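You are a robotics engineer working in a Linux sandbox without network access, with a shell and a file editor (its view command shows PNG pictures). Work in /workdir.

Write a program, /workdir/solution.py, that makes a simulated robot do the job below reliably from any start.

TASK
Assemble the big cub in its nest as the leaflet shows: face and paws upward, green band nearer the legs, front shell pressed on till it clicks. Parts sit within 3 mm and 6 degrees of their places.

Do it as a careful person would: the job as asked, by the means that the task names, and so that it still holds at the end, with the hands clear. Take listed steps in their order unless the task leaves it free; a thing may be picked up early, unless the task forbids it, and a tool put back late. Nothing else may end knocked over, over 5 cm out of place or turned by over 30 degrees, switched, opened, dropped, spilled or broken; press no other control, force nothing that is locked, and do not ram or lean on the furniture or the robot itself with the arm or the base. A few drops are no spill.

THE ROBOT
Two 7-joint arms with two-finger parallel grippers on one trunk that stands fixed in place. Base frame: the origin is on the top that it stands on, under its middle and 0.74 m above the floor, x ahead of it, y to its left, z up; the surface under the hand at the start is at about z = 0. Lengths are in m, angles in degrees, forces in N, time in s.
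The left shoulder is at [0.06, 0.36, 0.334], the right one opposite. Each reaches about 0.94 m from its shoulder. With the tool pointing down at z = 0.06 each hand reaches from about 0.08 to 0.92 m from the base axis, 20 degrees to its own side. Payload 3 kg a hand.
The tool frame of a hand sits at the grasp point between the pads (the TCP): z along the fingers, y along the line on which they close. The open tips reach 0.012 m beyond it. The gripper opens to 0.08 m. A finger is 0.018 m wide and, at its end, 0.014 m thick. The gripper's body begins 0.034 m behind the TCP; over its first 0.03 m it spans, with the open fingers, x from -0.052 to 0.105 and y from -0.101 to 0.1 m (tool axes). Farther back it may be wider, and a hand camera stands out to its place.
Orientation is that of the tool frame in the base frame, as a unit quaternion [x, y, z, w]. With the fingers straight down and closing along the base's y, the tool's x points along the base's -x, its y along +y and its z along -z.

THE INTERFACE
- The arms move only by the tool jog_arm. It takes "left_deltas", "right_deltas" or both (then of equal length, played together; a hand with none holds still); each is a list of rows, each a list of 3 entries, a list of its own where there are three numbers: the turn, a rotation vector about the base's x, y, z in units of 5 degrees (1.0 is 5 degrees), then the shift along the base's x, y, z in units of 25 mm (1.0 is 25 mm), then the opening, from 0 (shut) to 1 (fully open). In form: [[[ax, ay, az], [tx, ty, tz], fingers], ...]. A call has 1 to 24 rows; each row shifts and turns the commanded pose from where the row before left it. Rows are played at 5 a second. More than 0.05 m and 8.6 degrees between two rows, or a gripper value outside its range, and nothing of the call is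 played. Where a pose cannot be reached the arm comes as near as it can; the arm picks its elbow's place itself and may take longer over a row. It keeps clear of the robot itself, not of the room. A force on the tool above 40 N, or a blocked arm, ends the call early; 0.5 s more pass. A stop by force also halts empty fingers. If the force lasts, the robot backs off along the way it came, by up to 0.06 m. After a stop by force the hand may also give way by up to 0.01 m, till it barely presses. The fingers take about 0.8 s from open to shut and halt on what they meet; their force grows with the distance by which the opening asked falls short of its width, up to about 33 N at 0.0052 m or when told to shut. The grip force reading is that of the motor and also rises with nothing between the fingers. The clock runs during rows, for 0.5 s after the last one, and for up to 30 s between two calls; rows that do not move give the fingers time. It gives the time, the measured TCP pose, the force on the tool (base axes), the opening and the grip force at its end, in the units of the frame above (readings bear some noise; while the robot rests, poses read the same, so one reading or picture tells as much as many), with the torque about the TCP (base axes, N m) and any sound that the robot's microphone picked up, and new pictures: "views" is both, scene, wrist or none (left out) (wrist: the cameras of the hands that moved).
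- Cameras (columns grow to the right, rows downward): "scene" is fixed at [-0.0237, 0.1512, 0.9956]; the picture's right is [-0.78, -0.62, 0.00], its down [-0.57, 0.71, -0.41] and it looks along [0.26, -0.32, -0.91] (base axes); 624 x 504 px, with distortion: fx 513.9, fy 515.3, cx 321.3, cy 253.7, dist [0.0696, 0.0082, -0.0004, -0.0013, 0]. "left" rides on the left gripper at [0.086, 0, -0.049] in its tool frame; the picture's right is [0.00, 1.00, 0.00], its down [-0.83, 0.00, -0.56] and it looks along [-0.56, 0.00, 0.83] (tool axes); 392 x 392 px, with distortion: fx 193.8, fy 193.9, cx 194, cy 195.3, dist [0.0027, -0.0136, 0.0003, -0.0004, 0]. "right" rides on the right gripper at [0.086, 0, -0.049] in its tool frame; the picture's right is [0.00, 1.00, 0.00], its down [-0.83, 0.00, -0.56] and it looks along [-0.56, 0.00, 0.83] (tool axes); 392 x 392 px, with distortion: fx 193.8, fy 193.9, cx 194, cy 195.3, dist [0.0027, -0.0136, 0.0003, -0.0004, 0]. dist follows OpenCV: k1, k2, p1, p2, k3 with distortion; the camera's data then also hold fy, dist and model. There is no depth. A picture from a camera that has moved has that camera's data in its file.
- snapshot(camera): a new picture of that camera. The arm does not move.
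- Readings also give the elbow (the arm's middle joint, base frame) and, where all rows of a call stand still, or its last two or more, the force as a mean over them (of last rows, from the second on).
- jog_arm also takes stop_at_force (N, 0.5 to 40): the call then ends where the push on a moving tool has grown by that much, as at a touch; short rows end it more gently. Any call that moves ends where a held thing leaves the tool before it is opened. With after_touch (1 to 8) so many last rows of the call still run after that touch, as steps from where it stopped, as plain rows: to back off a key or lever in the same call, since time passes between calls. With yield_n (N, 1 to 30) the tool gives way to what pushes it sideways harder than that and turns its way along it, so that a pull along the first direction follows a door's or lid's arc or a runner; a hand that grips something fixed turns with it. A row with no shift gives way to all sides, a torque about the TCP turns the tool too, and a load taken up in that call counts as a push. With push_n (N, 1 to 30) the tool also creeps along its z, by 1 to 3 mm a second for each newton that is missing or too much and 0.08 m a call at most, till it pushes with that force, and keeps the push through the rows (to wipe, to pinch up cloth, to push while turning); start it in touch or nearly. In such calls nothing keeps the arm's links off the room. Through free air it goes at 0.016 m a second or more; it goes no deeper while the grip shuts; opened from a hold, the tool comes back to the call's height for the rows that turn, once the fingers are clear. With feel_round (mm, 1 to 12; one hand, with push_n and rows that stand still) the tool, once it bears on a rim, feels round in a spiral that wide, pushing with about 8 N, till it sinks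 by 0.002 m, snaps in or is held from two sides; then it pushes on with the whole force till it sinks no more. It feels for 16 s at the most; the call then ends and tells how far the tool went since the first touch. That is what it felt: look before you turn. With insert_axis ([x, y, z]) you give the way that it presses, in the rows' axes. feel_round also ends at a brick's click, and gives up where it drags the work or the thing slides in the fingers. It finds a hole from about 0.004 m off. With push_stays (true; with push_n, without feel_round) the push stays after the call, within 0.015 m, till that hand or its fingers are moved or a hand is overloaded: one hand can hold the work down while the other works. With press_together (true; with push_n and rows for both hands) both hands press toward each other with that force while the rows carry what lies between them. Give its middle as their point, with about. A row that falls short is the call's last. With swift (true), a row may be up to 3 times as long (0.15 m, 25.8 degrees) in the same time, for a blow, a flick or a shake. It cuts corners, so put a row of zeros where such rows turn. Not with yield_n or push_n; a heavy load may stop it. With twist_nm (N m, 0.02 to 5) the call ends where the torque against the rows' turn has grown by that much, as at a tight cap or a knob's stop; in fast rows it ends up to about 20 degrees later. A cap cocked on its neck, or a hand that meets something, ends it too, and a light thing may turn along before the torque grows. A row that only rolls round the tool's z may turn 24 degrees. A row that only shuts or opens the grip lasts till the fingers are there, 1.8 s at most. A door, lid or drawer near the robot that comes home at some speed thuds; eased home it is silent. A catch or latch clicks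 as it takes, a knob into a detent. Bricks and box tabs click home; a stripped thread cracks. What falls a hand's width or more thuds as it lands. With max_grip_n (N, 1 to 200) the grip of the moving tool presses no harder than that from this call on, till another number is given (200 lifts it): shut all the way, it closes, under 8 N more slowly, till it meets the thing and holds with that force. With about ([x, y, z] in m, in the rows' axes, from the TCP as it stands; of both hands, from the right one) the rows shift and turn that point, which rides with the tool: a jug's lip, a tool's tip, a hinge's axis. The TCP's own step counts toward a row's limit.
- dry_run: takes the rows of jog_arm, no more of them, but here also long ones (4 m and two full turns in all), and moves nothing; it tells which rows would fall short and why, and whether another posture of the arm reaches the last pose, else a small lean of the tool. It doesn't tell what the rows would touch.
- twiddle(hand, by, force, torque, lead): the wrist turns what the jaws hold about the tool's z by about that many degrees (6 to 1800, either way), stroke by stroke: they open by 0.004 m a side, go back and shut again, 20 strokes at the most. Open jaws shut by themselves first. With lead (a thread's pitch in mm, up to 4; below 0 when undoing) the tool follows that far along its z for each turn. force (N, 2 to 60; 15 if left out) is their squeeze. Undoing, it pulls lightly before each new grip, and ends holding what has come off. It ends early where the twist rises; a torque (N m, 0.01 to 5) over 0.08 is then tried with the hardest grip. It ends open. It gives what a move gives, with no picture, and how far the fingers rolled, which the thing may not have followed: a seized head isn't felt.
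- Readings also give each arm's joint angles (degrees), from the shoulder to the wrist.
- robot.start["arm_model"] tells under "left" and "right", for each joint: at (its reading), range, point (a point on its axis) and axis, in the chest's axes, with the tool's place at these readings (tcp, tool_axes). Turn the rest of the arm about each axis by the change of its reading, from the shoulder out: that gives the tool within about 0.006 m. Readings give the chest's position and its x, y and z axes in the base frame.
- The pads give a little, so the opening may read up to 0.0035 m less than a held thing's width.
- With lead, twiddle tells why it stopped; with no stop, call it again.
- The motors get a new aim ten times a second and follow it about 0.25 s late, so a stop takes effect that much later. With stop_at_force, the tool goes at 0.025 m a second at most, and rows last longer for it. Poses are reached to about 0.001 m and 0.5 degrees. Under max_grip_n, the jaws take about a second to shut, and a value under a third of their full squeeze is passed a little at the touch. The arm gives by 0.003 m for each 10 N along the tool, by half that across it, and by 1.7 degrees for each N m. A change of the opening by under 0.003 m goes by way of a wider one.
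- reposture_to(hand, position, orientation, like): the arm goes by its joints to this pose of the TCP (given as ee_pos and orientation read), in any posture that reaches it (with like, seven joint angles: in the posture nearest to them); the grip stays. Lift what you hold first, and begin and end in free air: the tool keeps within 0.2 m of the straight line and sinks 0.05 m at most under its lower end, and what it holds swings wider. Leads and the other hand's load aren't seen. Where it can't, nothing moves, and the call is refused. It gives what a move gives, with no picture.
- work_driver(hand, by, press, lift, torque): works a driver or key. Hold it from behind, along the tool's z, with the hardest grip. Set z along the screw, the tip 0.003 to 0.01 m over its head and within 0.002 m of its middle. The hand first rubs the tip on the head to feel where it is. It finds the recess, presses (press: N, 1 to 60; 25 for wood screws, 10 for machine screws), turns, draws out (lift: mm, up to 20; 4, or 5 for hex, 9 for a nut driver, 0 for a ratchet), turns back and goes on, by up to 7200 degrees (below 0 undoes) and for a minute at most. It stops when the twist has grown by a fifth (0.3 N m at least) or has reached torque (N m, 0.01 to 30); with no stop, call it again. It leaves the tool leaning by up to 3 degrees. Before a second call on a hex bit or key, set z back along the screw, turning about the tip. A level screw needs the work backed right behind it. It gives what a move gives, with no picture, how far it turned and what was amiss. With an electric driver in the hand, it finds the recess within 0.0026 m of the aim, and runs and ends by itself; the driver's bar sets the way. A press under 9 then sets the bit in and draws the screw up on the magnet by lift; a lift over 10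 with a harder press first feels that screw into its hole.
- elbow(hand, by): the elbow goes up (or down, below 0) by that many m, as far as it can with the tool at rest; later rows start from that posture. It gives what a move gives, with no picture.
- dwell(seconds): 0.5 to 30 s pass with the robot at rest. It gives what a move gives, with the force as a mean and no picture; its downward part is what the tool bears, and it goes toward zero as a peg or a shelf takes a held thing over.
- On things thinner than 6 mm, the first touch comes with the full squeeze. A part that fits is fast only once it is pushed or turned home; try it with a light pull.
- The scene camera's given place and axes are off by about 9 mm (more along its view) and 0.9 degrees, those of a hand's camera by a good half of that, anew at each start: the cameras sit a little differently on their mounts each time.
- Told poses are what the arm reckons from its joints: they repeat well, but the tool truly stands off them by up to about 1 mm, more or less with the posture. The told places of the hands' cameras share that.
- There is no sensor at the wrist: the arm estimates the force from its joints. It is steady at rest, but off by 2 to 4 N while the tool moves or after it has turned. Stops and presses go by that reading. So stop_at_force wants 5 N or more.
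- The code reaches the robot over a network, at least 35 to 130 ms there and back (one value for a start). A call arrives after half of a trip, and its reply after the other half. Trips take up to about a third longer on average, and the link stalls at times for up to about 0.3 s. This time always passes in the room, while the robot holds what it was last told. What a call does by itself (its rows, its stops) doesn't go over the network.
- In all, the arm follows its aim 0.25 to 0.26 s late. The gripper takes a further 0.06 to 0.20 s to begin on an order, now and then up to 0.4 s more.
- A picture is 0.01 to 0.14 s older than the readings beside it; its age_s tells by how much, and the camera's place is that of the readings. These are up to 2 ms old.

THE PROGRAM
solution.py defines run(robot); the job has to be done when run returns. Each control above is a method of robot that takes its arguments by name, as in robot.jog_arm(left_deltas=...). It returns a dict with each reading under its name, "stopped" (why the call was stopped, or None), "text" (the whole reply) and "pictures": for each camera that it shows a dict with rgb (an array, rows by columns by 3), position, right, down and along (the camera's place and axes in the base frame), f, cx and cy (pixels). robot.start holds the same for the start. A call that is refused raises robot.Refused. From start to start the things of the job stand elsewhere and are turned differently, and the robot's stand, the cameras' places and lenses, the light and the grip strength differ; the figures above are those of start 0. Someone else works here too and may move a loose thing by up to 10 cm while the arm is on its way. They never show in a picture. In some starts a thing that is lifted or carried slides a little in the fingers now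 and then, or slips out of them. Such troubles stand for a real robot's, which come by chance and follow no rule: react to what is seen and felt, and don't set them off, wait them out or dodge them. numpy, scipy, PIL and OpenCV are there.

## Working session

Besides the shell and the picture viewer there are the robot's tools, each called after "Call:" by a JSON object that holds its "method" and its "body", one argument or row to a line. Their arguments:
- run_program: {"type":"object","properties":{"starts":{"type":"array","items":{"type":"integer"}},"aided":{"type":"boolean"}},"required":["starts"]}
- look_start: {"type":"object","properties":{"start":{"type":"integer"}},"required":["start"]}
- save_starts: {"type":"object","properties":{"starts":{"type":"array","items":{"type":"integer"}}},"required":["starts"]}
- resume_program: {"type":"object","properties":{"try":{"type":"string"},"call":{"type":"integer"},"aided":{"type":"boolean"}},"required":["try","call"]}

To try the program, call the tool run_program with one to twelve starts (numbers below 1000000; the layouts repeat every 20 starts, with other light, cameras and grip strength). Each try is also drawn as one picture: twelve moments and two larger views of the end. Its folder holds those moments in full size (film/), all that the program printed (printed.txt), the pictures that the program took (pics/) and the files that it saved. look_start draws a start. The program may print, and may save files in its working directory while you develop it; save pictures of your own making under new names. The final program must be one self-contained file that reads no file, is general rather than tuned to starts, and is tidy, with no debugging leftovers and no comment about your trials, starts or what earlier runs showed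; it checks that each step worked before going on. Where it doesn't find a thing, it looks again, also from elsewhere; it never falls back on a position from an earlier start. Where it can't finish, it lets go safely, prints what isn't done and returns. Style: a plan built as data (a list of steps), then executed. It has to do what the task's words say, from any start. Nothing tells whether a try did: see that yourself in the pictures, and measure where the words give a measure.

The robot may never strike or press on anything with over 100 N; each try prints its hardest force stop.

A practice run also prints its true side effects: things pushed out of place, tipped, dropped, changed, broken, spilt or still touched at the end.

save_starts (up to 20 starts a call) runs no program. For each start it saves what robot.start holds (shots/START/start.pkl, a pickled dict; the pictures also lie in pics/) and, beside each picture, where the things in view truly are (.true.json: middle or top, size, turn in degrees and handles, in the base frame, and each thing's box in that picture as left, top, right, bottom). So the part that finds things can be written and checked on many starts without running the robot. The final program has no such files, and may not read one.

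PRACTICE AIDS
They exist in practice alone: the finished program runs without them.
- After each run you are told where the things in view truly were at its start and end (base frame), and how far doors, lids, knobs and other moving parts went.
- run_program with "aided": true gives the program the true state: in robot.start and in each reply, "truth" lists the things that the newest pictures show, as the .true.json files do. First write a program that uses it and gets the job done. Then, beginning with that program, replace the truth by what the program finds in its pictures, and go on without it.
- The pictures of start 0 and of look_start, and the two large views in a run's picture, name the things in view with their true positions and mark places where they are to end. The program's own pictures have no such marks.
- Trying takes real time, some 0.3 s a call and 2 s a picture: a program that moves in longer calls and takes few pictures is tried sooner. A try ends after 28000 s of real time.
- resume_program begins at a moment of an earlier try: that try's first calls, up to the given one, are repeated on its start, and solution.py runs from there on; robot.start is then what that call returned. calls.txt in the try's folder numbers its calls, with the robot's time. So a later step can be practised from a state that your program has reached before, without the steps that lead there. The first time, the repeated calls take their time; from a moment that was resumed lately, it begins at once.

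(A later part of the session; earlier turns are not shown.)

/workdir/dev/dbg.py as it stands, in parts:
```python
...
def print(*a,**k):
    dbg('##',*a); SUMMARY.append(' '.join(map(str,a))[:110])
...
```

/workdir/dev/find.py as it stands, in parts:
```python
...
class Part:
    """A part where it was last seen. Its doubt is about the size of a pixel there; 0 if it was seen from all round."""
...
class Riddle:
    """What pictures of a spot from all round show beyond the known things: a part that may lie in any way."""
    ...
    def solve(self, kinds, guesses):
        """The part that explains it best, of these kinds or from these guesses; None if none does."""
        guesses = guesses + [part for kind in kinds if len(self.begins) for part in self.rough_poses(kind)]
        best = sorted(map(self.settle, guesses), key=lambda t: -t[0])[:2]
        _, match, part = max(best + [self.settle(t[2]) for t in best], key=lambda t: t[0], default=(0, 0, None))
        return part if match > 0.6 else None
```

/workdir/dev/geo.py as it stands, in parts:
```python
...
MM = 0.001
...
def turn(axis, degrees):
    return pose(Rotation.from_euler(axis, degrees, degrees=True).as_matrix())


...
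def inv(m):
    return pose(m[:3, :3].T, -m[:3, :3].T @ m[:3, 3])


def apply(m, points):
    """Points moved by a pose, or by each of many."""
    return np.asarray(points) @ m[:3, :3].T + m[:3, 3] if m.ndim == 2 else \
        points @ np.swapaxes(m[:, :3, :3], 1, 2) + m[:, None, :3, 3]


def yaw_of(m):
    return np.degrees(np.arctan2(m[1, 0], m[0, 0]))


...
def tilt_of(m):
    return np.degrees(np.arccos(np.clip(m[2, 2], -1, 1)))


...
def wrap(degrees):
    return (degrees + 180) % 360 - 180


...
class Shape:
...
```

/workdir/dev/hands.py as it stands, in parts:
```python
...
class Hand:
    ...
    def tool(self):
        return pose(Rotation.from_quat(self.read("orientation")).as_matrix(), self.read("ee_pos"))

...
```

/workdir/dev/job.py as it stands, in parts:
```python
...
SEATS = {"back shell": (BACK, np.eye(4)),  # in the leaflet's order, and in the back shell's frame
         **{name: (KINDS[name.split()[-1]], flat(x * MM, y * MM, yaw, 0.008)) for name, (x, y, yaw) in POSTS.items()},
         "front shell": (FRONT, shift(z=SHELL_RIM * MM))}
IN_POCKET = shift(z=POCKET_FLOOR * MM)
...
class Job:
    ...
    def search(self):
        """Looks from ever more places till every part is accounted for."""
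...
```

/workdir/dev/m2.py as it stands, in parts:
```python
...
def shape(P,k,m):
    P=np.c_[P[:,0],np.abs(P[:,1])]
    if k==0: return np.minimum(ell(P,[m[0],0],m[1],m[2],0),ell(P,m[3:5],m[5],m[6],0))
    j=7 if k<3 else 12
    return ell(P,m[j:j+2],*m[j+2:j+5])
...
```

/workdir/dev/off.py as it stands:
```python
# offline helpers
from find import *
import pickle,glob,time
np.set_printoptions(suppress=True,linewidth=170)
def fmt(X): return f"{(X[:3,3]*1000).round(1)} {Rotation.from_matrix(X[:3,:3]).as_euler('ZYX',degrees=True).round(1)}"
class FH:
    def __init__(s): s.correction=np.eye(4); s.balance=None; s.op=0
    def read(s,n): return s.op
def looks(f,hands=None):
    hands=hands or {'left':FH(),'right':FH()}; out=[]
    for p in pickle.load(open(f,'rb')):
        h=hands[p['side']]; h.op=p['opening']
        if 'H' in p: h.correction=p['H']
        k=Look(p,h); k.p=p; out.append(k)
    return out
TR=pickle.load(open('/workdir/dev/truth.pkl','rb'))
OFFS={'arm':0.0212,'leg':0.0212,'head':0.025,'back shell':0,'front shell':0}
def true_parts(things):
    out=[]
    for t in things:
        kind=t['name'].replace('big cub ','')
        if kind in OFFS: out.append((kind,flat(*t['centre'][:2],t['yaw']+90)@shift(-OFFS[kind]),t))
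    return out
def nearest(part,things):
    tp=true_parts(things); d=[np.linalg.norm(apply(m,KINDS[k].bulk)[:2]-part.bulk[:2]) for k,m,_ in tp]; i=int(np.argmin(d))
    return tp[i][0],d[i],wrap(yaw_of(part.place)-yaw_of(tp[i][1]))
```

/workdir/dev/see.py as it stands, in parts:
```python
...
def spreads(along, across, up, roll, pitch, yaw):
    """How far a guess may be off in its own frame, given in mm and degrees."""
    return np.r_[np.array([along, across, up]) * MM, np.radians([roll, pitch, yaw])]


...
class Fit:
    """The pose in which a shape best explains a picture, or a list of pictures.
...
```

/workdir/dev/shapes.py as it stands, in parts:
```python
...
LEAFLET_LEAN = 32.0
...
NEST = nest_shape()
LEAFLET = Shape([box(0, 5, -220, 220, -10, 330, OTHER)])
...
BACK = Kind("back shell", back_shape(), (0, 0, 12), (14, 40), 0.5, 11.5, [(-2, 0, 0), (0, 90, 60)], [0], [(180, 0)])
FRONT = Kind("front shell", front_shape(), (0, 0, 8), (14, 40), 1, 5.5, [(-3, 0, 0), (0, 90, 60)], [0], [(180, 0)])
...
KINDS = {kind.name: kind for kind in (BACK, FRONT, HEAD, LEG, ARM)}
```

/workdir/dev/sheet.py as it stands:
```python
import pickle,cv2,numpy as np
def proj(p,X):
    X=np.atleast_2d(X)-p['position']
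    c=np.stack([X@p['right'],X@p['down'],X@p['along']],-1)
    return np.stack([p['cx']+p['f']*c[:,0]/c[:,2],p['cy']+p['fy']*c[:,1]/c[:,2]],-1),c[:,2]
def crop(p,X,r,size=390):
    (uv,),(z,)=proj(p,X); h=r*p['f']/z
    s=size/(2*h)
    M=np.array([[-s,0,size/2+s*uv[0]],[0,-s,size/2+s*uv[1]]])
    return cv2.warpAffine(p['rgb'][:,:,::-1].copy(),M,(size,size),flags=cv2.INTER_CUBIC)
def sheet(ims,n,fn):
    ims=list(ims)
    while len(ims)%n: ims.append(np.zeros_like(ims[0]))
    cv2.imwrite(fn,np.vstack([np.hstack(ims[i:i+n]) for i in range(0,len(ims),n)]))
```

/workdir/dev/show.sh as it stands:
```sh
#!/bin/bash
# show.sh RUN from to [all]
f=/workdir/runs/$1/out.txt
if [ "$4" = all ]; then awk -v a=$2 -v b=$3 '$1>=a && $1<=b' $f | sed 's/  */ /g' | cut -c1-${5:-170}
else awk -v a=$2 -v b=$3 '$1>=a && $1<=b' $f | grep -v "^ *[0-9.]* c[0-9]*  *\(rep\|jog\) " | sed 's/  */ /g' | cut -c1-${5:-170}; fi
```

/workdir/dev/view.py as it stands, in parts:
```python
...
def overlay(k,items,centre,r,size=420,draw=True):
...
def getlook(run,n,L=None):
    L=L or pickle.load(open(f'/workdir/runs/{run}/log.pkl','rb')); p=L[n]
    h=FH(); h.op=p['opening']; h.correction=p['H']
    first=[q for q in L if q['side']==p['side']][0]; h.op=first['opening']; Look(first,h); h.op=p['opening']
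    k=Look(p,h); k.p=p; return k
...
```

```bash
cd /workdir/dev; ./show.sh 026_start13 510 535 all 200 | uniq -f 2; echo; grep "=== choose\|##" ../runs/026_start16/out.txt | sed -n '/right arm/,$p' | cut -c1-170| head -12; grep "=== choose" ../runs/026_start16/out.txt | head -1;  cat t10.py
```

```text
 513.5 c332 rep l deliver [267. -75.5 94.1] [-64.6 -0.1 -0.1] F [-1.6 -0.6 -1.1] op 0.0156 [ 78 16 -12 141 8 24 -6] 
 516.7 c333 rep l deliver [257. 122. 57.5] [69.7 1.3 -2.6] F [-1.7 -5.2 -4.3] op 0.0153 [ 68 6 -8 170 34 0 96] 
 517.7 c334 jog l deliver [256.7 122.2 57.8] [69.5 1.3 -2.6] F [-2.6 -5.7 -5.6] op 0.0153 
 518.8 c335 jog l _line_up [257.1 122.1 72.4] [69.4 1.3 -2.6] F [-1.5 -4.9 -5.3] op 0.0153 
 520.2 c336 jog l _line_up [269.9 132.6 73.5] [66.3 0.9 -2.7] F [-2.1 -4.9 -4.7] op 0.0153 
 524.0 c337 jog l deliver [240.7 129.6 72.9] [66.2 1.2 -2.9] F [-1. -4.5 -4.6] op 0.0354 
 526.5 c338 jog l _line_up [240.6 129.6 72.8] [66.2 1.2 -2.9] F [-0.9 -5.2 -4.5] op 0.0 
 526.5 c339 ## DROP left arm ([0.254, 0.122, 0.027], -159.0, 100)
 528.2 c340 jog l recover [240.6 129.6 72.8] [66.2 1.2 -2.9] F [-1.1 -5.4 -4.6] op 0.0 
 529.6 c341 jog l release [240.6 129.6 72.7] [66.2 1.2 -2.9] F [-1.8 -5.4 -4. ] op 0.0201 
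 530.9 c342 jog l release [240.5 128.6 89.7] [66.2 1. -2.6] F [-1.6 -4.7 -3.9] op 0.0201 
 532.3 c343 jog l release [240.5 128.6 89.7] [66.2 1. -2.6] F [-0.7 -5.2 -3.8] op 0.05 
 532.3 c344 look 66 recover/release left
 532.3 c344 TILTED big cub arm [0.254, 0.122, 0.027] -159.0 100
 532.3 c344 notice 66 [] missing ['arm']
 532.3 c344 === study [0.256 0.11 0.02 ] ['arm']
 534.3 c345 jog l gaze [240.5 128.7 89.7] [66.2 1. -2.6] F [-0.8 -3.8 -4.4] op 0.0799 
 534.3 c345 ## found no clear route for the arm
 534.3 c345 ## studied []

 627.7 c402 === choose right arm [215.6 146.9  12.1] [ 86.5   0.  111. ] ('right', 'arm', 'roll', 111, 0) 1 0.014 ASIDE
 655.4 c418 === choose right arm [204.9 146.6  13.7] [ 83.9  -8.  180. ] ('right', 'arm', 'roll', -70, 0) 1 0.014 ASIDE
 678.3 c432 === choose right arm [222.4 144.9  12.1] [  80.6    0.  -111. ] ('right', 'arm', 'roll', -111, 0) 1 0.014 ASIDE
 703.1 c446 === choose right arm [233.  143.9   0. ] [84.5  0.   0. ] ('right', 'arm', 30, 0, 0, 10) 24 0.0308 
 732.0 c465 ## DROP right arm ([0.279, -0.015, 0.027], 176.0, 3)
 758.9 c487 ## studied [('arm', [279.0, -25.0, 27.0], 3)]
 758.9 c487 === choose right arm [281.    5.2  17. ] [-93.7  -1.7  -2.4] ('left', 'arm', 30, 0, 0, 10) 20 0.0309 ASIDE
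 787.9 c502 ## set aside arm 3
 801.0 c512 === choose right arm [ 281.5 -119.4   -0. ] [-93.6   0.    0. ] ('left', 'arm', 30, 0, 0, 10) 13 0.0308 
 839.4 c540 === choose head [ 34.  135.9   0. ] [-97.4   0.    0. ] ('left', 'head', 33, 0, 0, -10) 85 0.0612 
 850.6 c545 ## the left arm left its route: it took another posture
 850.6 c545 === choose head [ 34.  135.9   0. ] [-97.4   0.    0. ] ('left', 'head', 33, 0, 0, 0) 93 0.0612 
  61.3 c47 === choose back shell [113.9  84.4   0. ] [10.4  0.   0. ] ('left', 'back shell', -2, 0, 180, -10) 50 0.0638 
# offline: grasp feasibility for all layouts with true places
from off import *
from job import *
import sys
LAY=pickle.load(open('lay.pkl','rb'))
class FR:
    def __init__(s,n): s.start=pickle.load(open(f'../shots/{n}/start.pkl','rb'))
def setup(n):
    j=Job(FR(n)); j.nest,j.leaflet,parts=LAY[n]
    for h in j.hands.values(): h.readings[h.side+'_joint angles']=h.home_posture
    j.room.set_leaflet(j.leaflet@shift(-0.003),0.215); j.room.boxes['nest']=(j.nest,*NEST_BOX); j.room.boxes.pop('parts not seen yet')
    j.room.boxes["lugs"] = (j.nest, (-0.013, -0.098, -1), (0.013, 0.098, 0.007))
    j.loose=[Part(KINDS[k],m) for k,m in parts]; j.update_room(); return j
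if __name__=='__main__':
  for n in map(int,sys.argv[1:]):
    j=setup(n); t=time.time(); s=f'{n}: '
    for name in SEATS:
        try:
            part,g=j.choose(name); s+='' if g.seats and g.cost<60 else f"{name[0]}{name.split()[-1][0]} {g.key[0][0]}{g.key[2]},{g.key[3]},{g.key[4]},{g.key[5]} {g.cost:.0f}{'' if g.seats else ' ASIDE '+str((part.bulk[:2]*1000).astype(int))} | "
        except Trouble as e:
            ps=[p for p in j.loose if p.kind is SEATS[name][0]]
            s+=f"{name} NONE {[fmt(p.place) for p in ps]} | "; part=ps[0] if ps else Part(SEATS[name][0],np.eye(4))
        j.unlist(part); part.place=j.seat(name); j.fitted[name]=part; j.update_room()
    print(s,round(time.time()-t),flush=True)
```

```bash
cd /workdir/dev; python3 - <<'E'
from off import *
for run in ('026_start15','026_start14'):
    L=pickle.load(open(f'/workdir/runs/{run}/log.pkl','rb')); last=None
    for n,p in enumerate(L):
        if p['nest'] is None: continue
        if last is not None and (np.linalg.norm(p['nest'][:3,3]-last[:3,3])>0.0015 or abs(yaw_of(p['nest'])-yaw_of(last))>0.5): print(run,n-1,L[n-1]['tag'],L[n-1]['side'],fmt(last),'->',fmt(p['nest']))
        last=p['nest']
E
grep "##\|=== " ../runs/026_start14/out.txt | uniq -f 2 | cut -c1-150 | sed -n 3,50p
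```

```text
026_start15 1 find_fixtures/gaze right [137.  -19.4   0. ] [-0.4  0.   0. ] -> [140.6 -29.2   0. ] [-0.2  0.   0. ]
026_start15 5 calibrate_camera/gaze right [140.6 -29.2   0. ] [-0.2  0.   0. ] -> [140.8 -20.5  -0. ] [ 0. -0.  0.]
026_start15 54 _line_up/line_up right [139.3 -19.9   0.8] [0. 0. 0.] -> [139.7 -21.1  -0.1] [0. 0. 0.]
026_start15 67 _line_up/line_up left [139.9 -21.2  -0.1] [0.1 0.  0. ] -> [140.3 -19.6  -0.4] [-0.1  0.   0. ]
026_start15 111 _line_up/line_up left [141.2 -20.4  -0.1] [-0.2  0.   0. ] -> [139.7 -19.5  -0.8] [-0.2  0.   0. ]
026_start14 1 find_fixtures/gaze right [279.3  26.    0. ] [-0.3  0.   0. ] -> [290.   27.6   0. ] [-0.1  0.   0. ]
026_start14 5 calibrate_camera/gaze right [290.   27.6   0. ] [-0.1  0.   0. ] -> [290.5  30.8   0. ] [-0.1 -0.   0. ]
026_start14 73 study/gaze right [291.2  29.5  -0.2] [0.1 0.  0. ] -> [290.1  30.9   0.1] [-0.1  0.   0. ]
026_start14 100 _line_up/line_up right [291.1  29.9   0.2] [0.1 0.  0. ] -> [289.9  31.   -0.5] [-0.1  0.   0. ]
026_start14 132 study/gaze left [290.   29.4  -0.1] [0.2 0.  0. ] -> [290.9  30.7   0.6] [ 0.5  0.  -0. ]
026_start14 133 study/gaze left [290.9  30.7   0.6] [ 0.5  0.  -0. ] -> [290.7  29.1   0.8] [0.5 0.  0. ]
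  87.1 c57 === choose back shell [194.2 129.5  -0. ] [25.2  0.   0. ] ('right', 'back shell', -2, 0, 180, 0) 13 0.0638 
  99.0 c63 ## the fingers met something on their way to the back shell
 100.6 c64 === choose back shell [195.1 130.2  -0. ] [25.2  0.   0. ] ('right', 'back shell', -2, 0, 180, 10) 43 0.0588 
 126.6 c85 ## DROP back shell ([0.294, 0.059, 0.032], -110.0, 0)
 133.1 c90 === study [0.292 0.062 0.02 ] ['back shell']
 155.2 c107 ## studied [('back shell', [294.0, 60.0, 30.0], 0)]
 155.2 c107 === choose back shell [293.8  59.8  18.1] [-20.3  -0.3  -0.2] ('right', 'back shell', 0, 90, 0, 0) 64 0.0717 
 197.8 c137 === choose left leg [ 236.3 -138.2    0. ] [17.2  0.   0. ] ('left', 'leg', 30, 0, 0, 0) 7 0.0337 
 234.0 c158 ## DROP left leg ([0.298, 0.029, 0.043], 105.0, 61)
 250.3 c167 === study [0.331 0.023 0.02 ] ['leg']
 269.4 c181 ## studied []
 404.7 c260 === study [0.291 0.03  0.03 ] ['leg']
 422.6 c275 ## studied []
 422.6 c275 === study [-0.063 -0.08   0.02 ] ['leg']
 422.6 c275 ## found no clear route for the arm
 456.6 c284 ## the robot refused reposture_to: it found no way there; nothing moved
 466.8 c293 ## found no clear route for the arm
 478.3 c296 ## the robot refused reposture_to: it found no way there; nothing moved
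 478.3 c296 ## found no clear route for the arm
 539.2 c304 ## the robot refused reposture_to: it found no way there; nothing moved
 553.0 c312 ## studied []
 553.0 c312 === study [-0.078 -0.137  0.02 ] ['leg']
 574.2 c324 ## found no clear route for the arm
 583.0 c328 ## studied []
 583.0 c328 === choose left leg [ 322.2 -247.3    0. ] [90.5  0.   0. ] ('right', 'leg', 30, 0, 0, 0) 19 0.0337 
 590.1 c329 ## found no clear route for the arm
 597.1 c331 ## the right arm left its route: it took another posture
 606.4 c337 === study [0.331 0.019 0.02 ] ['leg']
 626.3 c352 ## studied []
 671.5 c377 === study [0.33  0.054 0.02 ] ['leg']
 693.9 c393 ## studied []
 749.7 c425 === study [0.29  0.031 0.03 ] ['leg']
 767.7 c440 ## studied [('leg', [297.0, 38.0, 31.0], 114)]
 767.7 c440 === choose left leg [314.8  21.   52. ] [155.9  33.1 118.5] ('right', 'leg', 24, 0, 0, 50) 66 0.0412 ASIDE
 799.4 c454 ## set aside leg 114
 812.9 c463 === choose left leg [ 321.7 -247.5    0. ] [89.9  0.   0. ] ('left', 'leg', 30, 0, 0, -10) 26 0.0337 
 846.7 c483 ## the left arm left its route: stopped (left hand): the held thing left the tool; the commanded pose is now the measured one
 862.5 c492 === choose left leg [270.1 172.    8.6] [ 62.8  -6.  -99. ] ('right', 'leg', 'roll', -99, 0) 5 0.014 ASIDE
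 896.9 c510 === choose left leg [276.9 171.9  -0. ] [59.1  0.   0. ] ('right', 'leg', 30, 0, 0, 10) 18 0.0337 
 937.0 c537 === choose right leg [ 312.1 -139.6    8.6] [100.2  -6.   99. ] ('right', 'leg', 'roll', 99, 0) 5 0.014 ASIDE
 961.8 c552 === choose right leg [ 303.9 -141.4   -0. ] [102.3   0.    0. ] ('right', 'leg', 30, 0, 0, 10) 23 0.0337 
 989.7 c572 ## DROP right leg ([0.242, 0.039, 0.035], 102.0, 81)
 995.9 c577 === study [0.239 0.025 0.02 ] ['leg']
1019.5 c594 ## studied [('leg', [244.0, 31.0, 30.0], 80)]
1019.5 c594 === choose right leg [258.9  57.3  42. ] [-101.5   25.7   79.1] ('left', 'leg', 2, 20, 0, 0) 119 0.0314 ASIDE
1044.1 c607 ## set aside leg 81
1059.3 c617 === choose right leg [ 260.3 -146.4    8.6] [-83.7  -6.   99. ] ('left', 'leg', 'roll', 99, 0) 0 0.014 ASIDE
1084.6 c632 === choose right leg [ 269.7 -147.4    0. ] [-84.6   0.    0. ] ('left', 'leg', 30, 0, 0, 10) 20 0.0337 
```

```bash
cd /workdir/dev; grep -n "cannot see the nest" -B4 ../runs/026_start15/out.txt | head -12 | cut -c1-190; grep -n "cannot see the nest" -B4 ../runs/026_start14/out.txt | head -5| cut -c1-190; grep "look .*study" ../runs/026_start14/out.txt | awk '{print $(NF-2)}' | tr '\n' ' '; echo;  grep "look .*study" ../runs/026_start10/out.txt | awk '{print $(NF-2)}' | tr '\n' ' '; echo; grep "look .*study\|look.*hover\|look.*grip" ../runs/026_start9/out.txt | awk '{print $(NF-2),$(NF-1)}' | tail -42 | tr '\n' ' '
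```

```text
1464-1249.4 c704    fit gauge front shell [139.2 -21.2  38.9] [-1.  -0.6  0. ] moved [-0.3  0.   0.1] [-0.1 -0.   0.1] m 0.75 seen 60
1465-1249.4 c704    fit gauge front shell [139.4 -21.3  41.7] [-1.6 -4.4 -0.5] moved [ 0.  -0.1  2.9] [-0.6 -3.8 -0.4] m 0.27 seen 114
1466-1249.4 c704    fit gauge front shell [139.1 -21.6  34.9] [-1.2  3.1 -2.9] moved [-0.4 -0.3 -3.9] [-0.2  3.6 -2.8] m 0.14 seen 180
1467-1249.4 c704    grasp [-1.3  0.1 15.8] [178.8 -19.7  -0.1] part [139.4 -21.2  38.8] [-1.  -0.7  0.1]
1468:1249.4 c704 ## cannot see the nest
--
1503-1271.1 c711    fit gauge front shell [137.5 -20.8  46.6] [ 0.1  0.9 -0. ] moved [-1.   0.1  0.1] [1.1 1.4 0.1] m 0.69 seen 92
1504-1271.1 c711    fit gauge front shell [138.7 -20.9  50.3] [ 1.7 -2.8 -1.3] moved [ 0.2 -0.   3.8] [ 2.7 -2.2 -1.2] m 0.29 seen 120
1505-1271.1 c711    fit gauge front shell [138.5 -21.2  42.6] [-2.2  1.3 -1.5] moved [-0.1 -0.3 -3.9] [-1.2  1.9 -1.4] m 0.11 seen 168
1506-1271.1 c711    grasp [-1.3  0.1 15.8] [178.8 -19.7  -0.1] part [138.3 -20.9  46.6] [-1.   0.1 -0.1]
1507:1271.1 c711 ## cannot see the nest
--
1267-1257.2 c741 look 143 _line_up/line_up right
1268-1257.2 c741    truth [([0.308, 0.063, 0.045], -22.0, 0)]
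1269-1257.2 c741    fit gauge arm [299.9  43.7  35.4] [67.9  0.2 -0.3] moved [-0.1  0.   0.1] [-0.   0.1 -0. ] m 0.85 seen 119
1270-1257.2 c741    grasp [30.9 -0.5 15.5] [-0.6  1.6  3.9] part [299.9  43.7  35.4] [67.9  0.2 -0.3]
1271:1257.2 c741 ## cannot see the nest
16 17 18 19 34 35 36 37 52 53 54 55 56 57 58 59 60 61 62 63 65 66 67 68 73 74 75 76 83 84 85 86 111 112 113 114 132 133 134 135 
18 19 20 21 24 25 26 27 28 29 30 31 34 35 36 37 38 39 40 41 43 44 45 46 
90 fetch/grip 97 fetch/hover 98 fetch/grip 101 study/gaze 102 study/gaze 103 study/gaze 104 study/gaze 105 study/gaze 106 study/gaze 107 study/gaze 108 study/gaze 111 study/gaze 112 study/gaze 113 study/gaze 114 study/gaze 119 study/gaze 120 study/gaze 121 study/gaze 122 study/gaze 127 study/gaze 128 study/gaze 129 study/gaze 130 study/gaze 131 fetch/hover 132 fetch/hover 133 fetch/hover 134 fetch/hover 136 fetch/hover 137 fetch/hover 138 fetch/grip 140 fetch/hover 141 fetch/grip 143 fetch/hover 144 fetch/grip 146 fetch/hover 147 fetch/grip 149 fetch/hover 150 fetch/grip 152 fetch/hover 153 fetch/grip 155 fetch/hover 156 fetch/grip 
```

```bash
cd /workdir/dev; grep "look.*line_up" ../runs/026_start15/out.txt | tail -5; cat > t19.py <<'E'
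from view import *
from sheet import sheet
ims=[]
for a in sys.argv[1:]:
    run,n=a.split(':'); k=getlook(run,int(n)); p=k.p
    items=[(NEST,p['nest'])]+[(KINDS[n.split()[-1] if n.split()[-1] in KINDS else n].shape,m) for n,m in p['fitted'].items()]
    whole = Shape([(apply(inv(p['nest']) @ m, s.points) / MM, s.faces, s.paint) for s, m in items])
    held=[(KINDS[p['held'][0]].shape,k.tool@inv(p['held'][1]))] if p['held'] else []
    for mm,reach in ((1.5,5),(4,14)):
        f=Fit(k,whole,p['nest'],spreads(mm, mm, mm * 0.7, 0.1, 0.1, 0.5),held,reach); print(a,fmt(inv(p['nest'])@f.place),f.match,f.seen)
    ims.append(overlay(k,[(whole,p['nest'])]+held,p['nest'][:3,3]+(0,0,0.02),0.09,560))
sheet(ims,2,'/tmp/v.png')
E
python3 t19.py 026_start14:143 026_start15:$(grep "look.*line_up" ../runs/026_start15/out.txt | tail -1 | awk '{print $(NF-2)}')
```

```text
1440.2 c795 look 145 _line_up/line_up right
1447.0 c797 look 146 _line_up/line_up right
1451.9 c799 look 147 _line_up/line_up right
1461.5 c804 look 148 _line_up/line_up right
1468.7 c806 look 149 _line_up/line_up right
026_start14:143 [-0.7  0.1  0.4] [-0.  -0.4 -0.4] 0.29134768959629903 1805.7
026_start14:143 [-1.1 -0.   1.5] [ 0.2 -0.4 -0.2] 0.32241842390993775 1739.9
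026_start15:149 [0.6 0.  0.1] [ 0.2 -0.   0.2] 0.30045221123629956 1294.6999999999998
026_start15:149 [ 0.8  0.2 -2.8] [0.  0.4 0. ] 0.26915490820816274 1308.1999999999998
```

View /tmp/v.png

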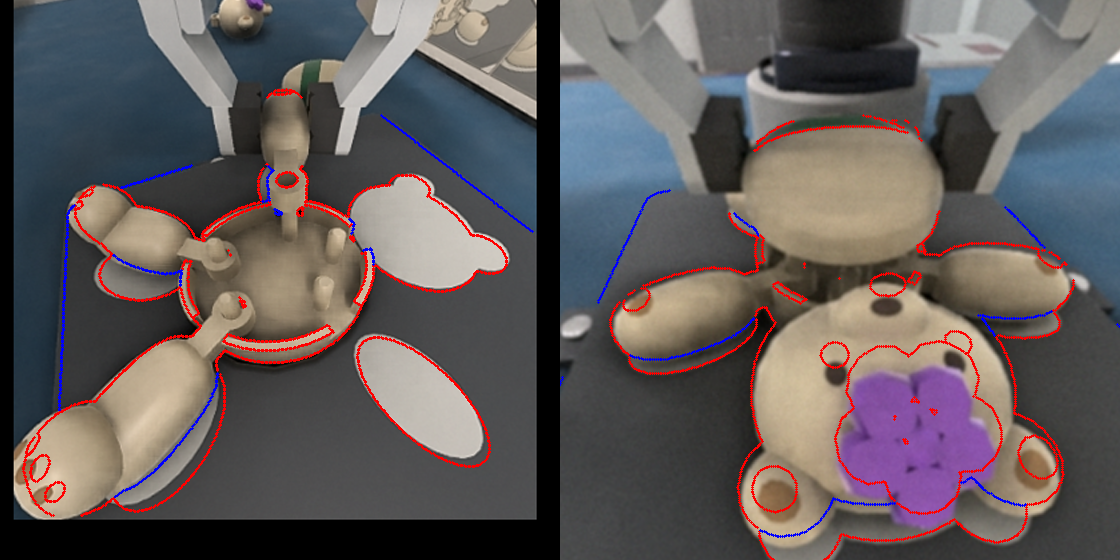

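```bash
cd /workdir/dev; grep -h "final" ../runs/026_start15/out.txt ../runs/026_start14/out.txt ../runs/026_start9/out.txt; grep "fit inspect head" ../runs/026_start15/out.txt | cut -c1-170 | tail -22; python3 - <<'E'
from view import *
from sheet import sheet
ims=[]
for run,ns in (('026_start10',(24,25,26,27)),('026_start14',(16,17,18,19)),('026_start9',(101,102,103,104))):
    L=pickle.load(open(f'/workdir/runs/{run}/log.pkl','rb'))
    for n in ns:
        k=getlook(run,n,L); c={'026_start10':(0.305,0.09,0.016),'026_start14':(0.298,0.029,0.03),'026_start9':(0.282,0.079,0.04)}[run]
        ims.append(overlay(k,[],np.array(c),0.07,300))
sheet(ims,4,'/tmp/v.png')
E
```

```text
1501.4 c824 final back shell [-1.  -0.7 -0. ] [-0.6  0.   0. ]
1501.4 c824 final left leg [-0.5  0.5  1.1] [ 1.  -0.4  0.1]
1501.4 c824 final right leg [0.2 0.2 0.6] [1.6 0.1 0.3]
1501.4 c824 final left arm [-1.4 -0.3  0.6] [ 2.4 -0.7 -0.2]
1501.4 c824 final right arm [ 0.7 -0.4 -0. ] [ 1.1 -1.   0.2]
1501.4 c824 final head [-0.7 -1.1  0.6] [-0.1 -0.5  0. ]
1381.1 c819 final back shell [-0.3  0.8 -0. ] [-5.8  0.   0. ]
1381.1 c819 final left leg [ 0.  -1.  -0.2] [-11.9   0.2   1.3]
1381.1 c819 final right leg [-0.3 -2.5  0.3] [-3.   0.1 -0. ]
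1335.4 c844 final back shell [ 1.4 -0.9  0. ] [-6.8  0.   0. ]
1335.4 c844 final left leg [-0.8  1.8  1.9] [-1.2  0.   0.2]
1335.4 c844 final right leg [0.8 1.4 1.6] [0.9 0.  0.8]
1335.4 c844 final left arm [-0.9 -1.8  1.9] [-3.2 -1.5  0.9]
1335.4 c844 final right arm [1.3 0.7 1.8] [16.1 -1.3  0.3]
1145.3 c646    fit inspect head [158.1 -20.6  17.6] [-0.4 -0.3  0.3] moved [-0.2 -0.3  0.6] [ 0.2 -0.3  0.3] m 0.77 seen 257
1150.9 c649    fit inspect head [157.8 -20.7  18.1] [-0.4 -0.5  0. ] moved [-0.1 -0.  -0. ] [-0.  -0.2 -0.2] m 0.76 seen 201
```

View /tmp/v.png

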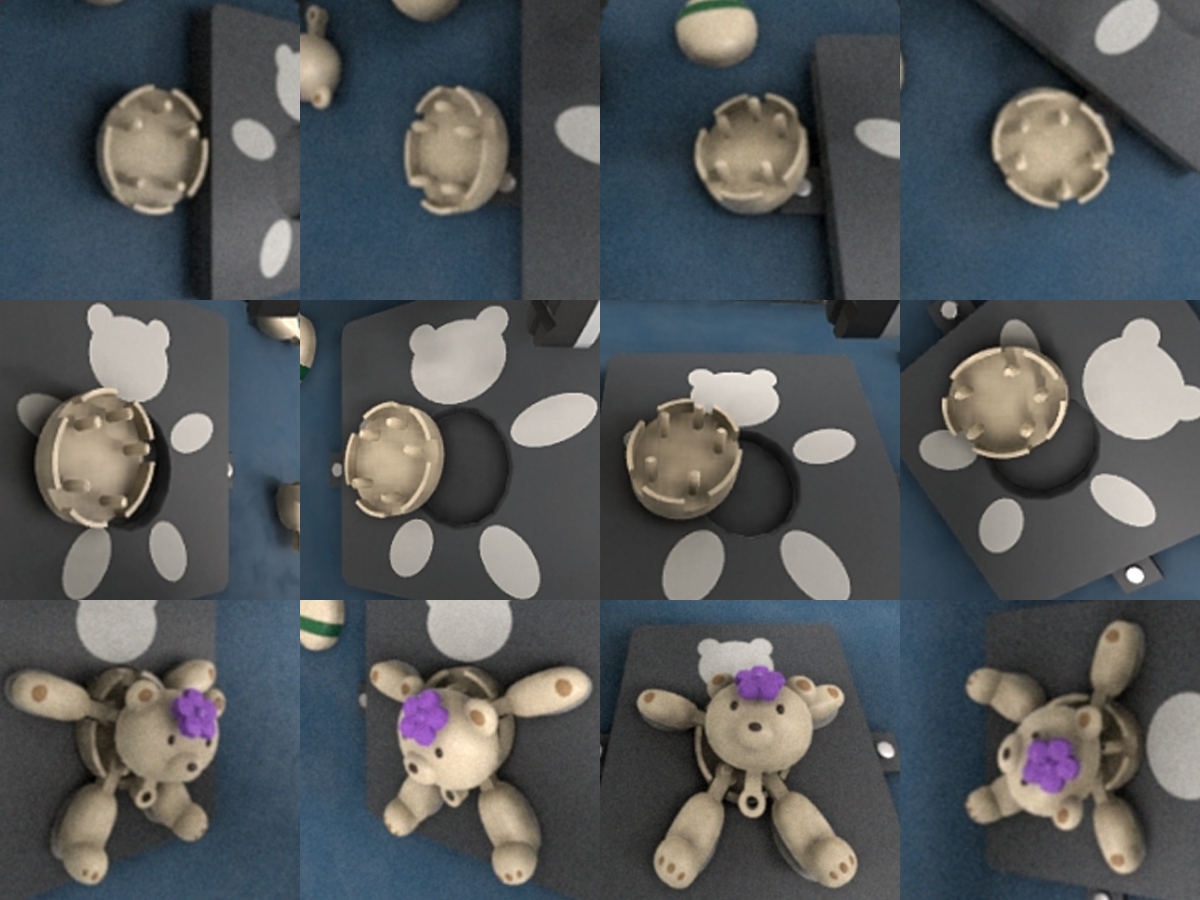

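```bash
cd /workdir/dev; cat > t20.py <<'E'
# t20.py RUN[:k] ... : all studies in these runs, solved again offline
from view import *
from sheet import sheet
import find,re,os
from job import SEATS,IN_POCKET
def fixtures(p): return [(NEST,p['nest']),(LEAFLET,p['leaflet']@turn('y',LEAFLET_LEAN))]+[(KINDS[n.split()[-1] if n.split()[-1] in KINDS else n].shape,m) for n,m in p['fitted'].items()]
def studies(run):
    out=[]; cur=None
    for l in open(f'/workdir/runs/{run}/out.txt'):
        if '=== study' in l: cur=[np.array(re.search(r'\[(.*?)\]',l).group(1).split(),float),eval(l[l.index('] [')+2:]),[]]
        elif cur and 'study/gaze' in l: cur[2].append(int(l.split()[-3]))
        elif cur and '## studied' in l:
            if len(cur[2])>2: out.append(cur)
            cur=None
    return out
if os.environ.get('V'):
    os_=Riddle.settle
    def st(s,part):
        r=os_(s,part); print('    ',fmt(part.place),'->',fmt(r[-1].place),round(r[0]),round(r[1],2)); return r
    Riddle.settle=st
ims=[]
for a in sys.argv[1:]:
    run=a.split(':')[0]; L=pickle.load(open(f'/workdir/runs/{run}/log.pkl','rb'))
    for i,(spot,kinds,ns) in enumerate(studies(run)):
        if ':' in a and str(i) not in a.split(':')[1].split(','): continue
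        ks=[getlook(run,n,L) for n in ns]; p=ks[-1].p
        known=fixtures(p)+[(KINDS[n].shape,m) for n,m in p['loose']]
        base=p['fitted'].get('back shell',p['nest']@IN_POCKET)
        seats=[Part(kind,base@m@turn('z',yaw)) for name,(kind,m) in SEATS.items() if name not in p['fitted'] and (p['fitted'] or kind is BACK) and kind.name in kinds for yaw in ((0,180) if kind in (BACK,FRONT) else (0,))]
        t=time.time(); r=Riddle(ks,known,spot).solve([KINDS[k] for k in kinds],seats); t=time.time()-t
        mids=[apply(m,s.middle) for s,m in known[2:]]
        T={(tuple(t['centre']),t['yaw'],t['tilt']) for k in ks for t in k.p['truth'] if any(n in t['name'] for n in kinds) and np.linalg.norm(np.subtract(t['centre'],spot))<0.12 and all(np.linalg.norm(m-t['centre'])>0.007 for m in mids)}
        mid=r and apply(r.place,r.kind.shape.middle)
        ok=(r is None and not T) or (r is not None and any(np.linalg.norm(mid-c)<0.004 and abs(tilt_of(r.place)-ti)<12 for c,_,ti in T))
        print('ok ' if ok else 'BAD',run[-7:],i,kinds,f'{t:.0f}s',r and ((mid*1000).round().tolist(),round(wrap(yaw_of(r.place)-90)),round(tilt_of(r.place))),T,flush=True)
        if ':' in a: ims+=[overlay(k,[r.item]+known[2:] if r else [],r.bulk if r else spot,0.055,300) for k in ks[:4]]
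if ims: sheet(ims,4,'/tmp/v.png')
E
(python3 t20.py 026_start9 026_start10 026_start13 > /tmp/a.txt &  python3 t20.py 026_start14 026_start15 026_start16 > /tmp/b.txt; wait); cat /tmp/a.txt /tmp/b.txt
```

```text
ok  _start9 0 ['back shell'] 6s ([290.0, 82.0, 24.0], -94, 0) {((0.29, 0.08, 0.024), -94.0, 0)}
ok  _start9 1 ['leg'] 5s ([232.0, 71.0, 31.0], 106, 0) {((0.231, 0.071, 0.032), 106.0, 0)}
ok  _start9 2 ['arm'] 5s ([364.0, 183.0, 8.0], 79, 68) {((0.365, 0.181, 0.008), 79.0, 69)}
ok  _start9 3 ['arm'] 5s ([271.0, 50.0, 31.0], -176, 63) {((0.27, 0.05, 0.032), 157.0, 64)}
BAD _start9 4 ['head'] 10s None {((0.284, 0.076, 0.05), -99.0, 17)}
BAD _start9 5 ['head'] 11s None {((0.284, 0.076, 0.05), -99.0, 17)}
BAD _start9 6 ['head'] 9s None {((0.284, 0.076, 0.05), -99.0, 17)}
BAD _start9 7 ['head'] 8s None {((0.284, 0.076, 0.05), -99.0, 17), ((0.277, 0.038, 0.042), -113.0, 32)}
BAD _start9 8 ['head'] 8s None {((0.277, 0.038, 0.042), -113.0, 32)}
BAD start10 0 ['back shell', 'front shell'] 9s None {((0.403, 0.113, 0.009), 102.0, 0), ((0.305, 0.09, 0.016), -97.0, 10)}
ok  start10 1 ['back shell'] 7s ([305.0, 89.0, 17.0], -97, 10) {((0.305, 0.09, 0.016), -97.0, 10)}
BAD start10 2 ['back shell'] 7s None {((0.305, 0.09, 0.016), -97.0, 10)}
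ok  start10 3 ['back shell'] 8s ([304.0, 90.0, 17.0], -97, 10) {((0.305, 0.09, 0.016), -97.0, 10)}
ok  start10 4 ['back shell'] 7s ([304.0, 90.0, 17.0], -97, 10) {((0.305, 0.09, 0.016), -97.0, 10)}
BAD start10 5 ['back shell'] 6s None {((0.305, 0.09, 0.016), -97.0, 10)}
ok  start13 0 ['back shell'] 6s ([240.0, 79.0, 25.0], -76, 4) {((0.24, 0.08, 0.025), -71.0, 3)}
ok  start13 1 ['leg'] 4s ([231.0, 196.0, 8.0], 149, 119) {((0.232, 0.197, 0.008), -48.0, 119)}
ok  start13 2 ['leg'] 5s ([214.0, 21.0, 31.0], 85, 0) {((0.215, 0.021, 0.032), 85.0, 0)}
ok  start14 0 ['back shell'] 6s ([294.0, 60.0, 32.0], -110, 0) {((0.294, 0.059, 0.032), -110.0, 0)}
BAD start14 1 ['leg'] 8s None {((0.298, 0.029, 0.043), 105.0, 61)}
BAD start14 2 ['leg'] 7s None {((0.298, 0.029, 0.043), 105.0, 61)}
ok  start14 3 ['leg'] 4s None set()
ok  start14 4 ['leg'] 5s None set()
BAD start14 5 ['leg'] 6s None {((0.298, 0.029, 0.043), 105.0, 61)}
BAD start14 6 ['leg'] 7s None {((0.298, 0.029, 0.043), 105.0, 61)}
BAD start14 7 ['leg'] 6s ([307.0, 21.0, 32.0], 105, 66) {((0.298, 0.029, 0.043), 105.0, 61)}
ok  start14 8 ['leg'] 8s ([242.0, 40.0, 35.0], 168, 80) {((0.242, 0.039, 0.035), 102.0, 81)}
ok  start14 9 ['arm'] 5s ([262.0, 78.0, 25.0], 40, 15) {((0.261, 0.078, 0.026), 37.0, 16)}
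BAD start15 0 ['leg'] 7s None {((0.074, -0.017, 0.029), 70.0, 86), ((0.074, -0.017, 0.029), 58.0, 87), ((0.074, -0.019, 0.03), 95.0, 74), ((0.073, -0.02, 0.031), 95.0, 69)}
ok  start15 1 ['head'] 9s ([181.0, -11.0, 40.0], -88, 19) {((0.18, -0.011, 0.04), -88.0, 18)}
BAD start16 0 ['back shell'] 7s ([238.0, 30.0, 25.0], -72, 176) {((0.239, 0.031, 0.025), -70.0, 4)}
ok  start16 1 ['leg'] 7s ([195.0, 74.0, 31.0], 42, 0) {((0.195, 0.074, 0.032), 43.0, 0)}
ok  start16 2 ['leg'] 6s ([233.0, -17.0, 31.0], 118, 0) {((0.234, -0.017, 0.032), 118.0, 0)}
ok  start16 3 ['arm'] 5s ([322.0, -103.0, 8.0], 108, 3) {((0.321, -0.102, 0.009), 108.0, 3)}
BAD start16 4 ['arm'] 4s ([257.0, 58.0, 32.0], -3, 71) {((0.256, 0.058, 0.031), 121.0, 101)}
ok  start16 5 ['arm'] 4s ([280.0, -16.0, 26.0], 176, 3) {((0.279, -0.015, 0.027), 176.0, 3)}
```

```bash
cd /workdir/dev; V=1 python3 t20.py 026_start14:1 026_start15:0 026_start16:0,4 | cut -c1-150; grep -A12 "DROP back" ../runs/026_start16/out.txt | grep "##" | head -3; grep "##" ../runs/026_start16/out.txt | head -8 | cut -c1-150
```

```text
     [275.3  39.6  17.8] [150.4   0.    0. ] -> [274.2  39.7  15.6] [149.1  -2.2  -0.7] -7159 0.19
     [275.5  20.6  17.8] [-149.6    0.     0. ] -> [274.7  19.8  16.3] [-150.7   -0.9   -0.1] -7102 0.17
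     [317.7  35.   44.8] [-169.1   39.2  -93.5] -> [318.   34.2  45. ] [-173.2   36.7 -102. ] 434 0.44
     [284.4  14.6  17. ] [ 48.9 -26.6  59. ] -> [284.1  16.7  16.8] [ 47.1 -28.5  62.1] 221 0.32
     [282.9  14.1  18.4] [ 50.4 -38.2  92.9] -> [282.   15.7  18. ] [ 47.5 -39.1  97.2] 25 0.27
     [288.6  12.7  12.9] [ 41.7 -21.6  20.5] -> [288.4  15.2  12.5] [ 39.3 -23.7  24. ] 170 0.34
     [282.8   8.2  23.8] [ 44.8 -42.1 144.7] -> [282.7  10.3  23.1] [ 43.9 -43.6 139.9] 50 0.32
     [322.   16.5  43.9] [-169.1   39.2   86.5] -> [322.2  16.6  42.2] [-170.7   41.5   83.4] 322 0.38
     [274.8   7.4   4.8] [ 10.9 -39.2 -86.5] -> [270.9   7.7   8.5] [ 10.3 -33.6 -91. ] -377 0.22
     [270.5  25.9   5.6] [ 10.9 -39.2  93.5] -> [268.   24.9   7.2] [ 13.  -34.6  90.9] -372 0.28
     [318.   34.2  45. ] [-173.2   36.7 -102. ] -> [318.2  34.   44.6] [-173.6   35.7 -101.3] 495 0.49
     [322.2  16.6  42.2] [-170.7   41.5   83.4] -> [321.7  16.2  42.4] [-171.5   41.8   88.2] 274 0.36
BAD start14 1 ['leg'] 6s None {((0.298, 0.029, 0.043), 105.0, 61)}
     [124.4 -30.1  18.8] [-149.9    0.     0. ] -> [123.3 -29.7  17.8] [-150.6   -1.5   -3.9] -5037 0.25
     [100.3 -21.2  31.2] [-156.4    3.    89.1] -> [ 99.3 -21.4  32.4] [-156.     5.5   88.4] 4538 0.41
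     [100.4 -20.1  34.5] [-156.8   16.7   60.9] -> [ 99.  -21.6  33.2] [-156.9   11.4   73.7] 4565 0.43
     [101.2 -18.1  30.7] [-154.8  -11.9  123.3] -> [100.1 -20.   29.4] [-155.8   -6.1  101.9] 4641 0.43
     [100.5 -17.8  29.7] [-160.7   17.8   28.6] -> [ 99.3 -19.1  27.6] [-158.6   13.5   38.9] 4382 0.42
     [ 95.3 -12.9  39.9] [-161.     0.5 -172.2] -> [ 95.8 -13.9  41.1] [-159.9    0.9 -177.6] 4181 0.41
     [92.7 -3.8 31.5] [-156.4    3.   -90.9] -> [92.5 -4.3 30.7] [-155.9   -0.8  -91.7] 3362 0.39
     [ 35.9 -28.7  28.3] [23.6 -3.  90.9] -> [ 36.3 -29.   27.8] [24.  -6.2 92.9] 1267 0.28
     [ 43.6 -46.1  28. ] [ 23.6  -3.  -89.1] -> [ 43.2 -45.6  27.4] [ 22.5  -1.6 -87.6] 1160 0.29
     [100.1 -20.   29.4] [-155.8   -6.1  101.9] -> [ 99.8 -20.4  29. ] [-155.3   -2.6   92.7] 5023 0.49
     [ 99.  -21.6  33.2] [-156.9   11.4   73.7] -> [ 98.9 -22.1  33.4] [-157.1   10.3   79.4] 4470 0.41
BAD start15 0 ['leg'] 4s None {((0.074, -0.017, 0.029), 70.0, 86), ((0.074, -0.017, 0.029), 58.0, 87), ((0.074, -0.019, 0.03), 95.0, 74), ((0.073, -0.
     [239.8  29.5  10.1] [-0.1  0.   0. ] -> [239.5  29.   11.7] [ 0.4 -2.4 -2.6] 11496 0.49
     [239.8  29.5  10.1] [179.9   0.    0. ] -> [238.4  29.1  10.8] [-176.5   -0.8    2.1] 11009 0.42
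     [233.6  27.   10.1] [-166.3  -25.6    6.8] -> [232.5  27.   11.4] [-167.   -27.2    6.2] 9823 0.39
     [245.7  33.1  35.9] [  22.8   31.1 -179.7] -> [244.9  33.3  36.4] [ 22.7  31.5 178.4] 10735 0.47
     [233.1  28.1   8.7] [12.4 25.  -1.5] -> [232.8  28.1   9.8] [12.1 21.9 -1.3] 10111 0.4
     [243.1  34.6  34.3] [-163.8  -21.6 -167.1] -> [243.3  33.3  35.8] [-161.1  -24.  -174. ] 10896 0.45
     [240.8  29.9  36.1] [  17.9    6.5 -177.9] -> [239.2  30.6  38.5] [ 18.4   3.6 178.5] 13358 0.71
     [243.   32.2  31.6] [-166.3  -25.6 -173.2] -> [242.8  31.1  34.1] [-160.6  -24.4  177.5] 10447 0.41
     [243.   32.2  31.6] [ 13.7  25.6 173.2] -> [242.2  31.8  33.9] [ 15.4  23.9 176.9] 10190 0.38
     [233.6  27.   10.1] [13.7 25.6 -6.8] -> [233.1  27.1  11.5] [12.7 25.  -6.8] 9929 0.39
     [239.2  30.6  38.5] [ 18.4   3.6 178.5] -> [239.2  30.7  38.5] [ 18.8   3.8 178.3] 13265 0.7
     [239.5  29.   11.7] [ 0.4 -2.4 -2.6] -> [239.5  29.   11.8] [ 1.6 -2.9 -2.7] 11638 0.5
BAD start16 0 ['back shell'] 5s ([238.0, 30.0, 25.0], -72, 176) {((0.239, 0.031, 0.025), -70.0, 4)}
     [249.2  43.1  18.2] [69.2  0.   0. ] -> [249.2  41.2  22. ] [71.  10.   1.7] 1163 0.3
     [248.8  16.1  18.2] [-70.8   0.    0. ] -> [249.9  15.7  15.6] [-71.2  -4.3   1.4] -3488 0.21
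     [249.4  40.   42.3] [ 88.5  17.8 125.7] -> [249.3  38.5  41.3] [ 87.4  13.2 129.2] 3186 0.67
     [262.1  35.5  28.1] [ 91.2  14.4 -31.4] -> [259.9  34.9  30.3] [ 87.6  16.4 -28.2] 2334 0.55
     [251.1  41.6  45.2] [ 85.9  18.9 154.2] -> [251.6  42.5  46.6] [ 84.5  20.9 159.2] 2955 0.61
     [258.7  35.3  26.2] [93.3 13.7  1. ] -> [258.3  35.3  26. ] [93.  11.6  2.7] 1997 0.48
     [251.1  37.3  30.6] [92.  16.5 56.8] -> [248.   36.7  33.9] [87.5 16.6 65.7] 3217 0.74
     [263.5  36.6  32.6] [ 88.5  17.8 -54.3] -> [263.2  35.5  31.4] [ 88.   13.7 -54.7] 2668 0.59
     [264.9  93.7  14.3] [-91.5 -17.8  54.3] -> [265.2  94.   16.5] [-92.5 -14.6  52.5] 1427 0.39
     [250.9  97.1  24. ] [ -91.5  -17.8 -125.7] -> [252.7  97.4  27.5] [ -92.5  -14.9 -137.3] 1981 0.44
     [248.   36.7  33.9] [87.5 16.6 65.7] -> [247.3  37.   35. ] [86.7 17.2 70.2] 3420 0.81
     [249.3  38.5  41.3] [ 87.4  13.2 129.2] -> [249.1  38.3  41.1] [ 87.4  13.  127.6] 3231 0.69
BAD start16 4 ['arm'] 4s ([257.0, 58.0, 32.0], -3, 71) {((0.256, 0.058, 0.031), 121.0, 101)}
 100.5 c67 ## DROP back shell ([0.239, 0.031, 0.025], -70.0, 4)
 100.5 c67 ## DROP back shell ([0.239, 0.031, 0.025], -70.0, 4)
 125.9 c88 ## studied [('back shell', [238.0, 30.0, 23.0], 4)]
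 135.7 c92 ## the back shell is turned by 19.8 degrees
 183.7 c123 ## DROP left leg ([0.195, 0.074, 0.032], 43.0, 0)
 211.3 c144 ## studied [('leg', [189.0, 81.0, 27.0], 0)]
 238.8 c156 ## set aside leg 1
 241.5 c158 ## the robot refused reposture_to: it found no way there; nothing moved
 244.7 c160 ## set aside leg 1
```

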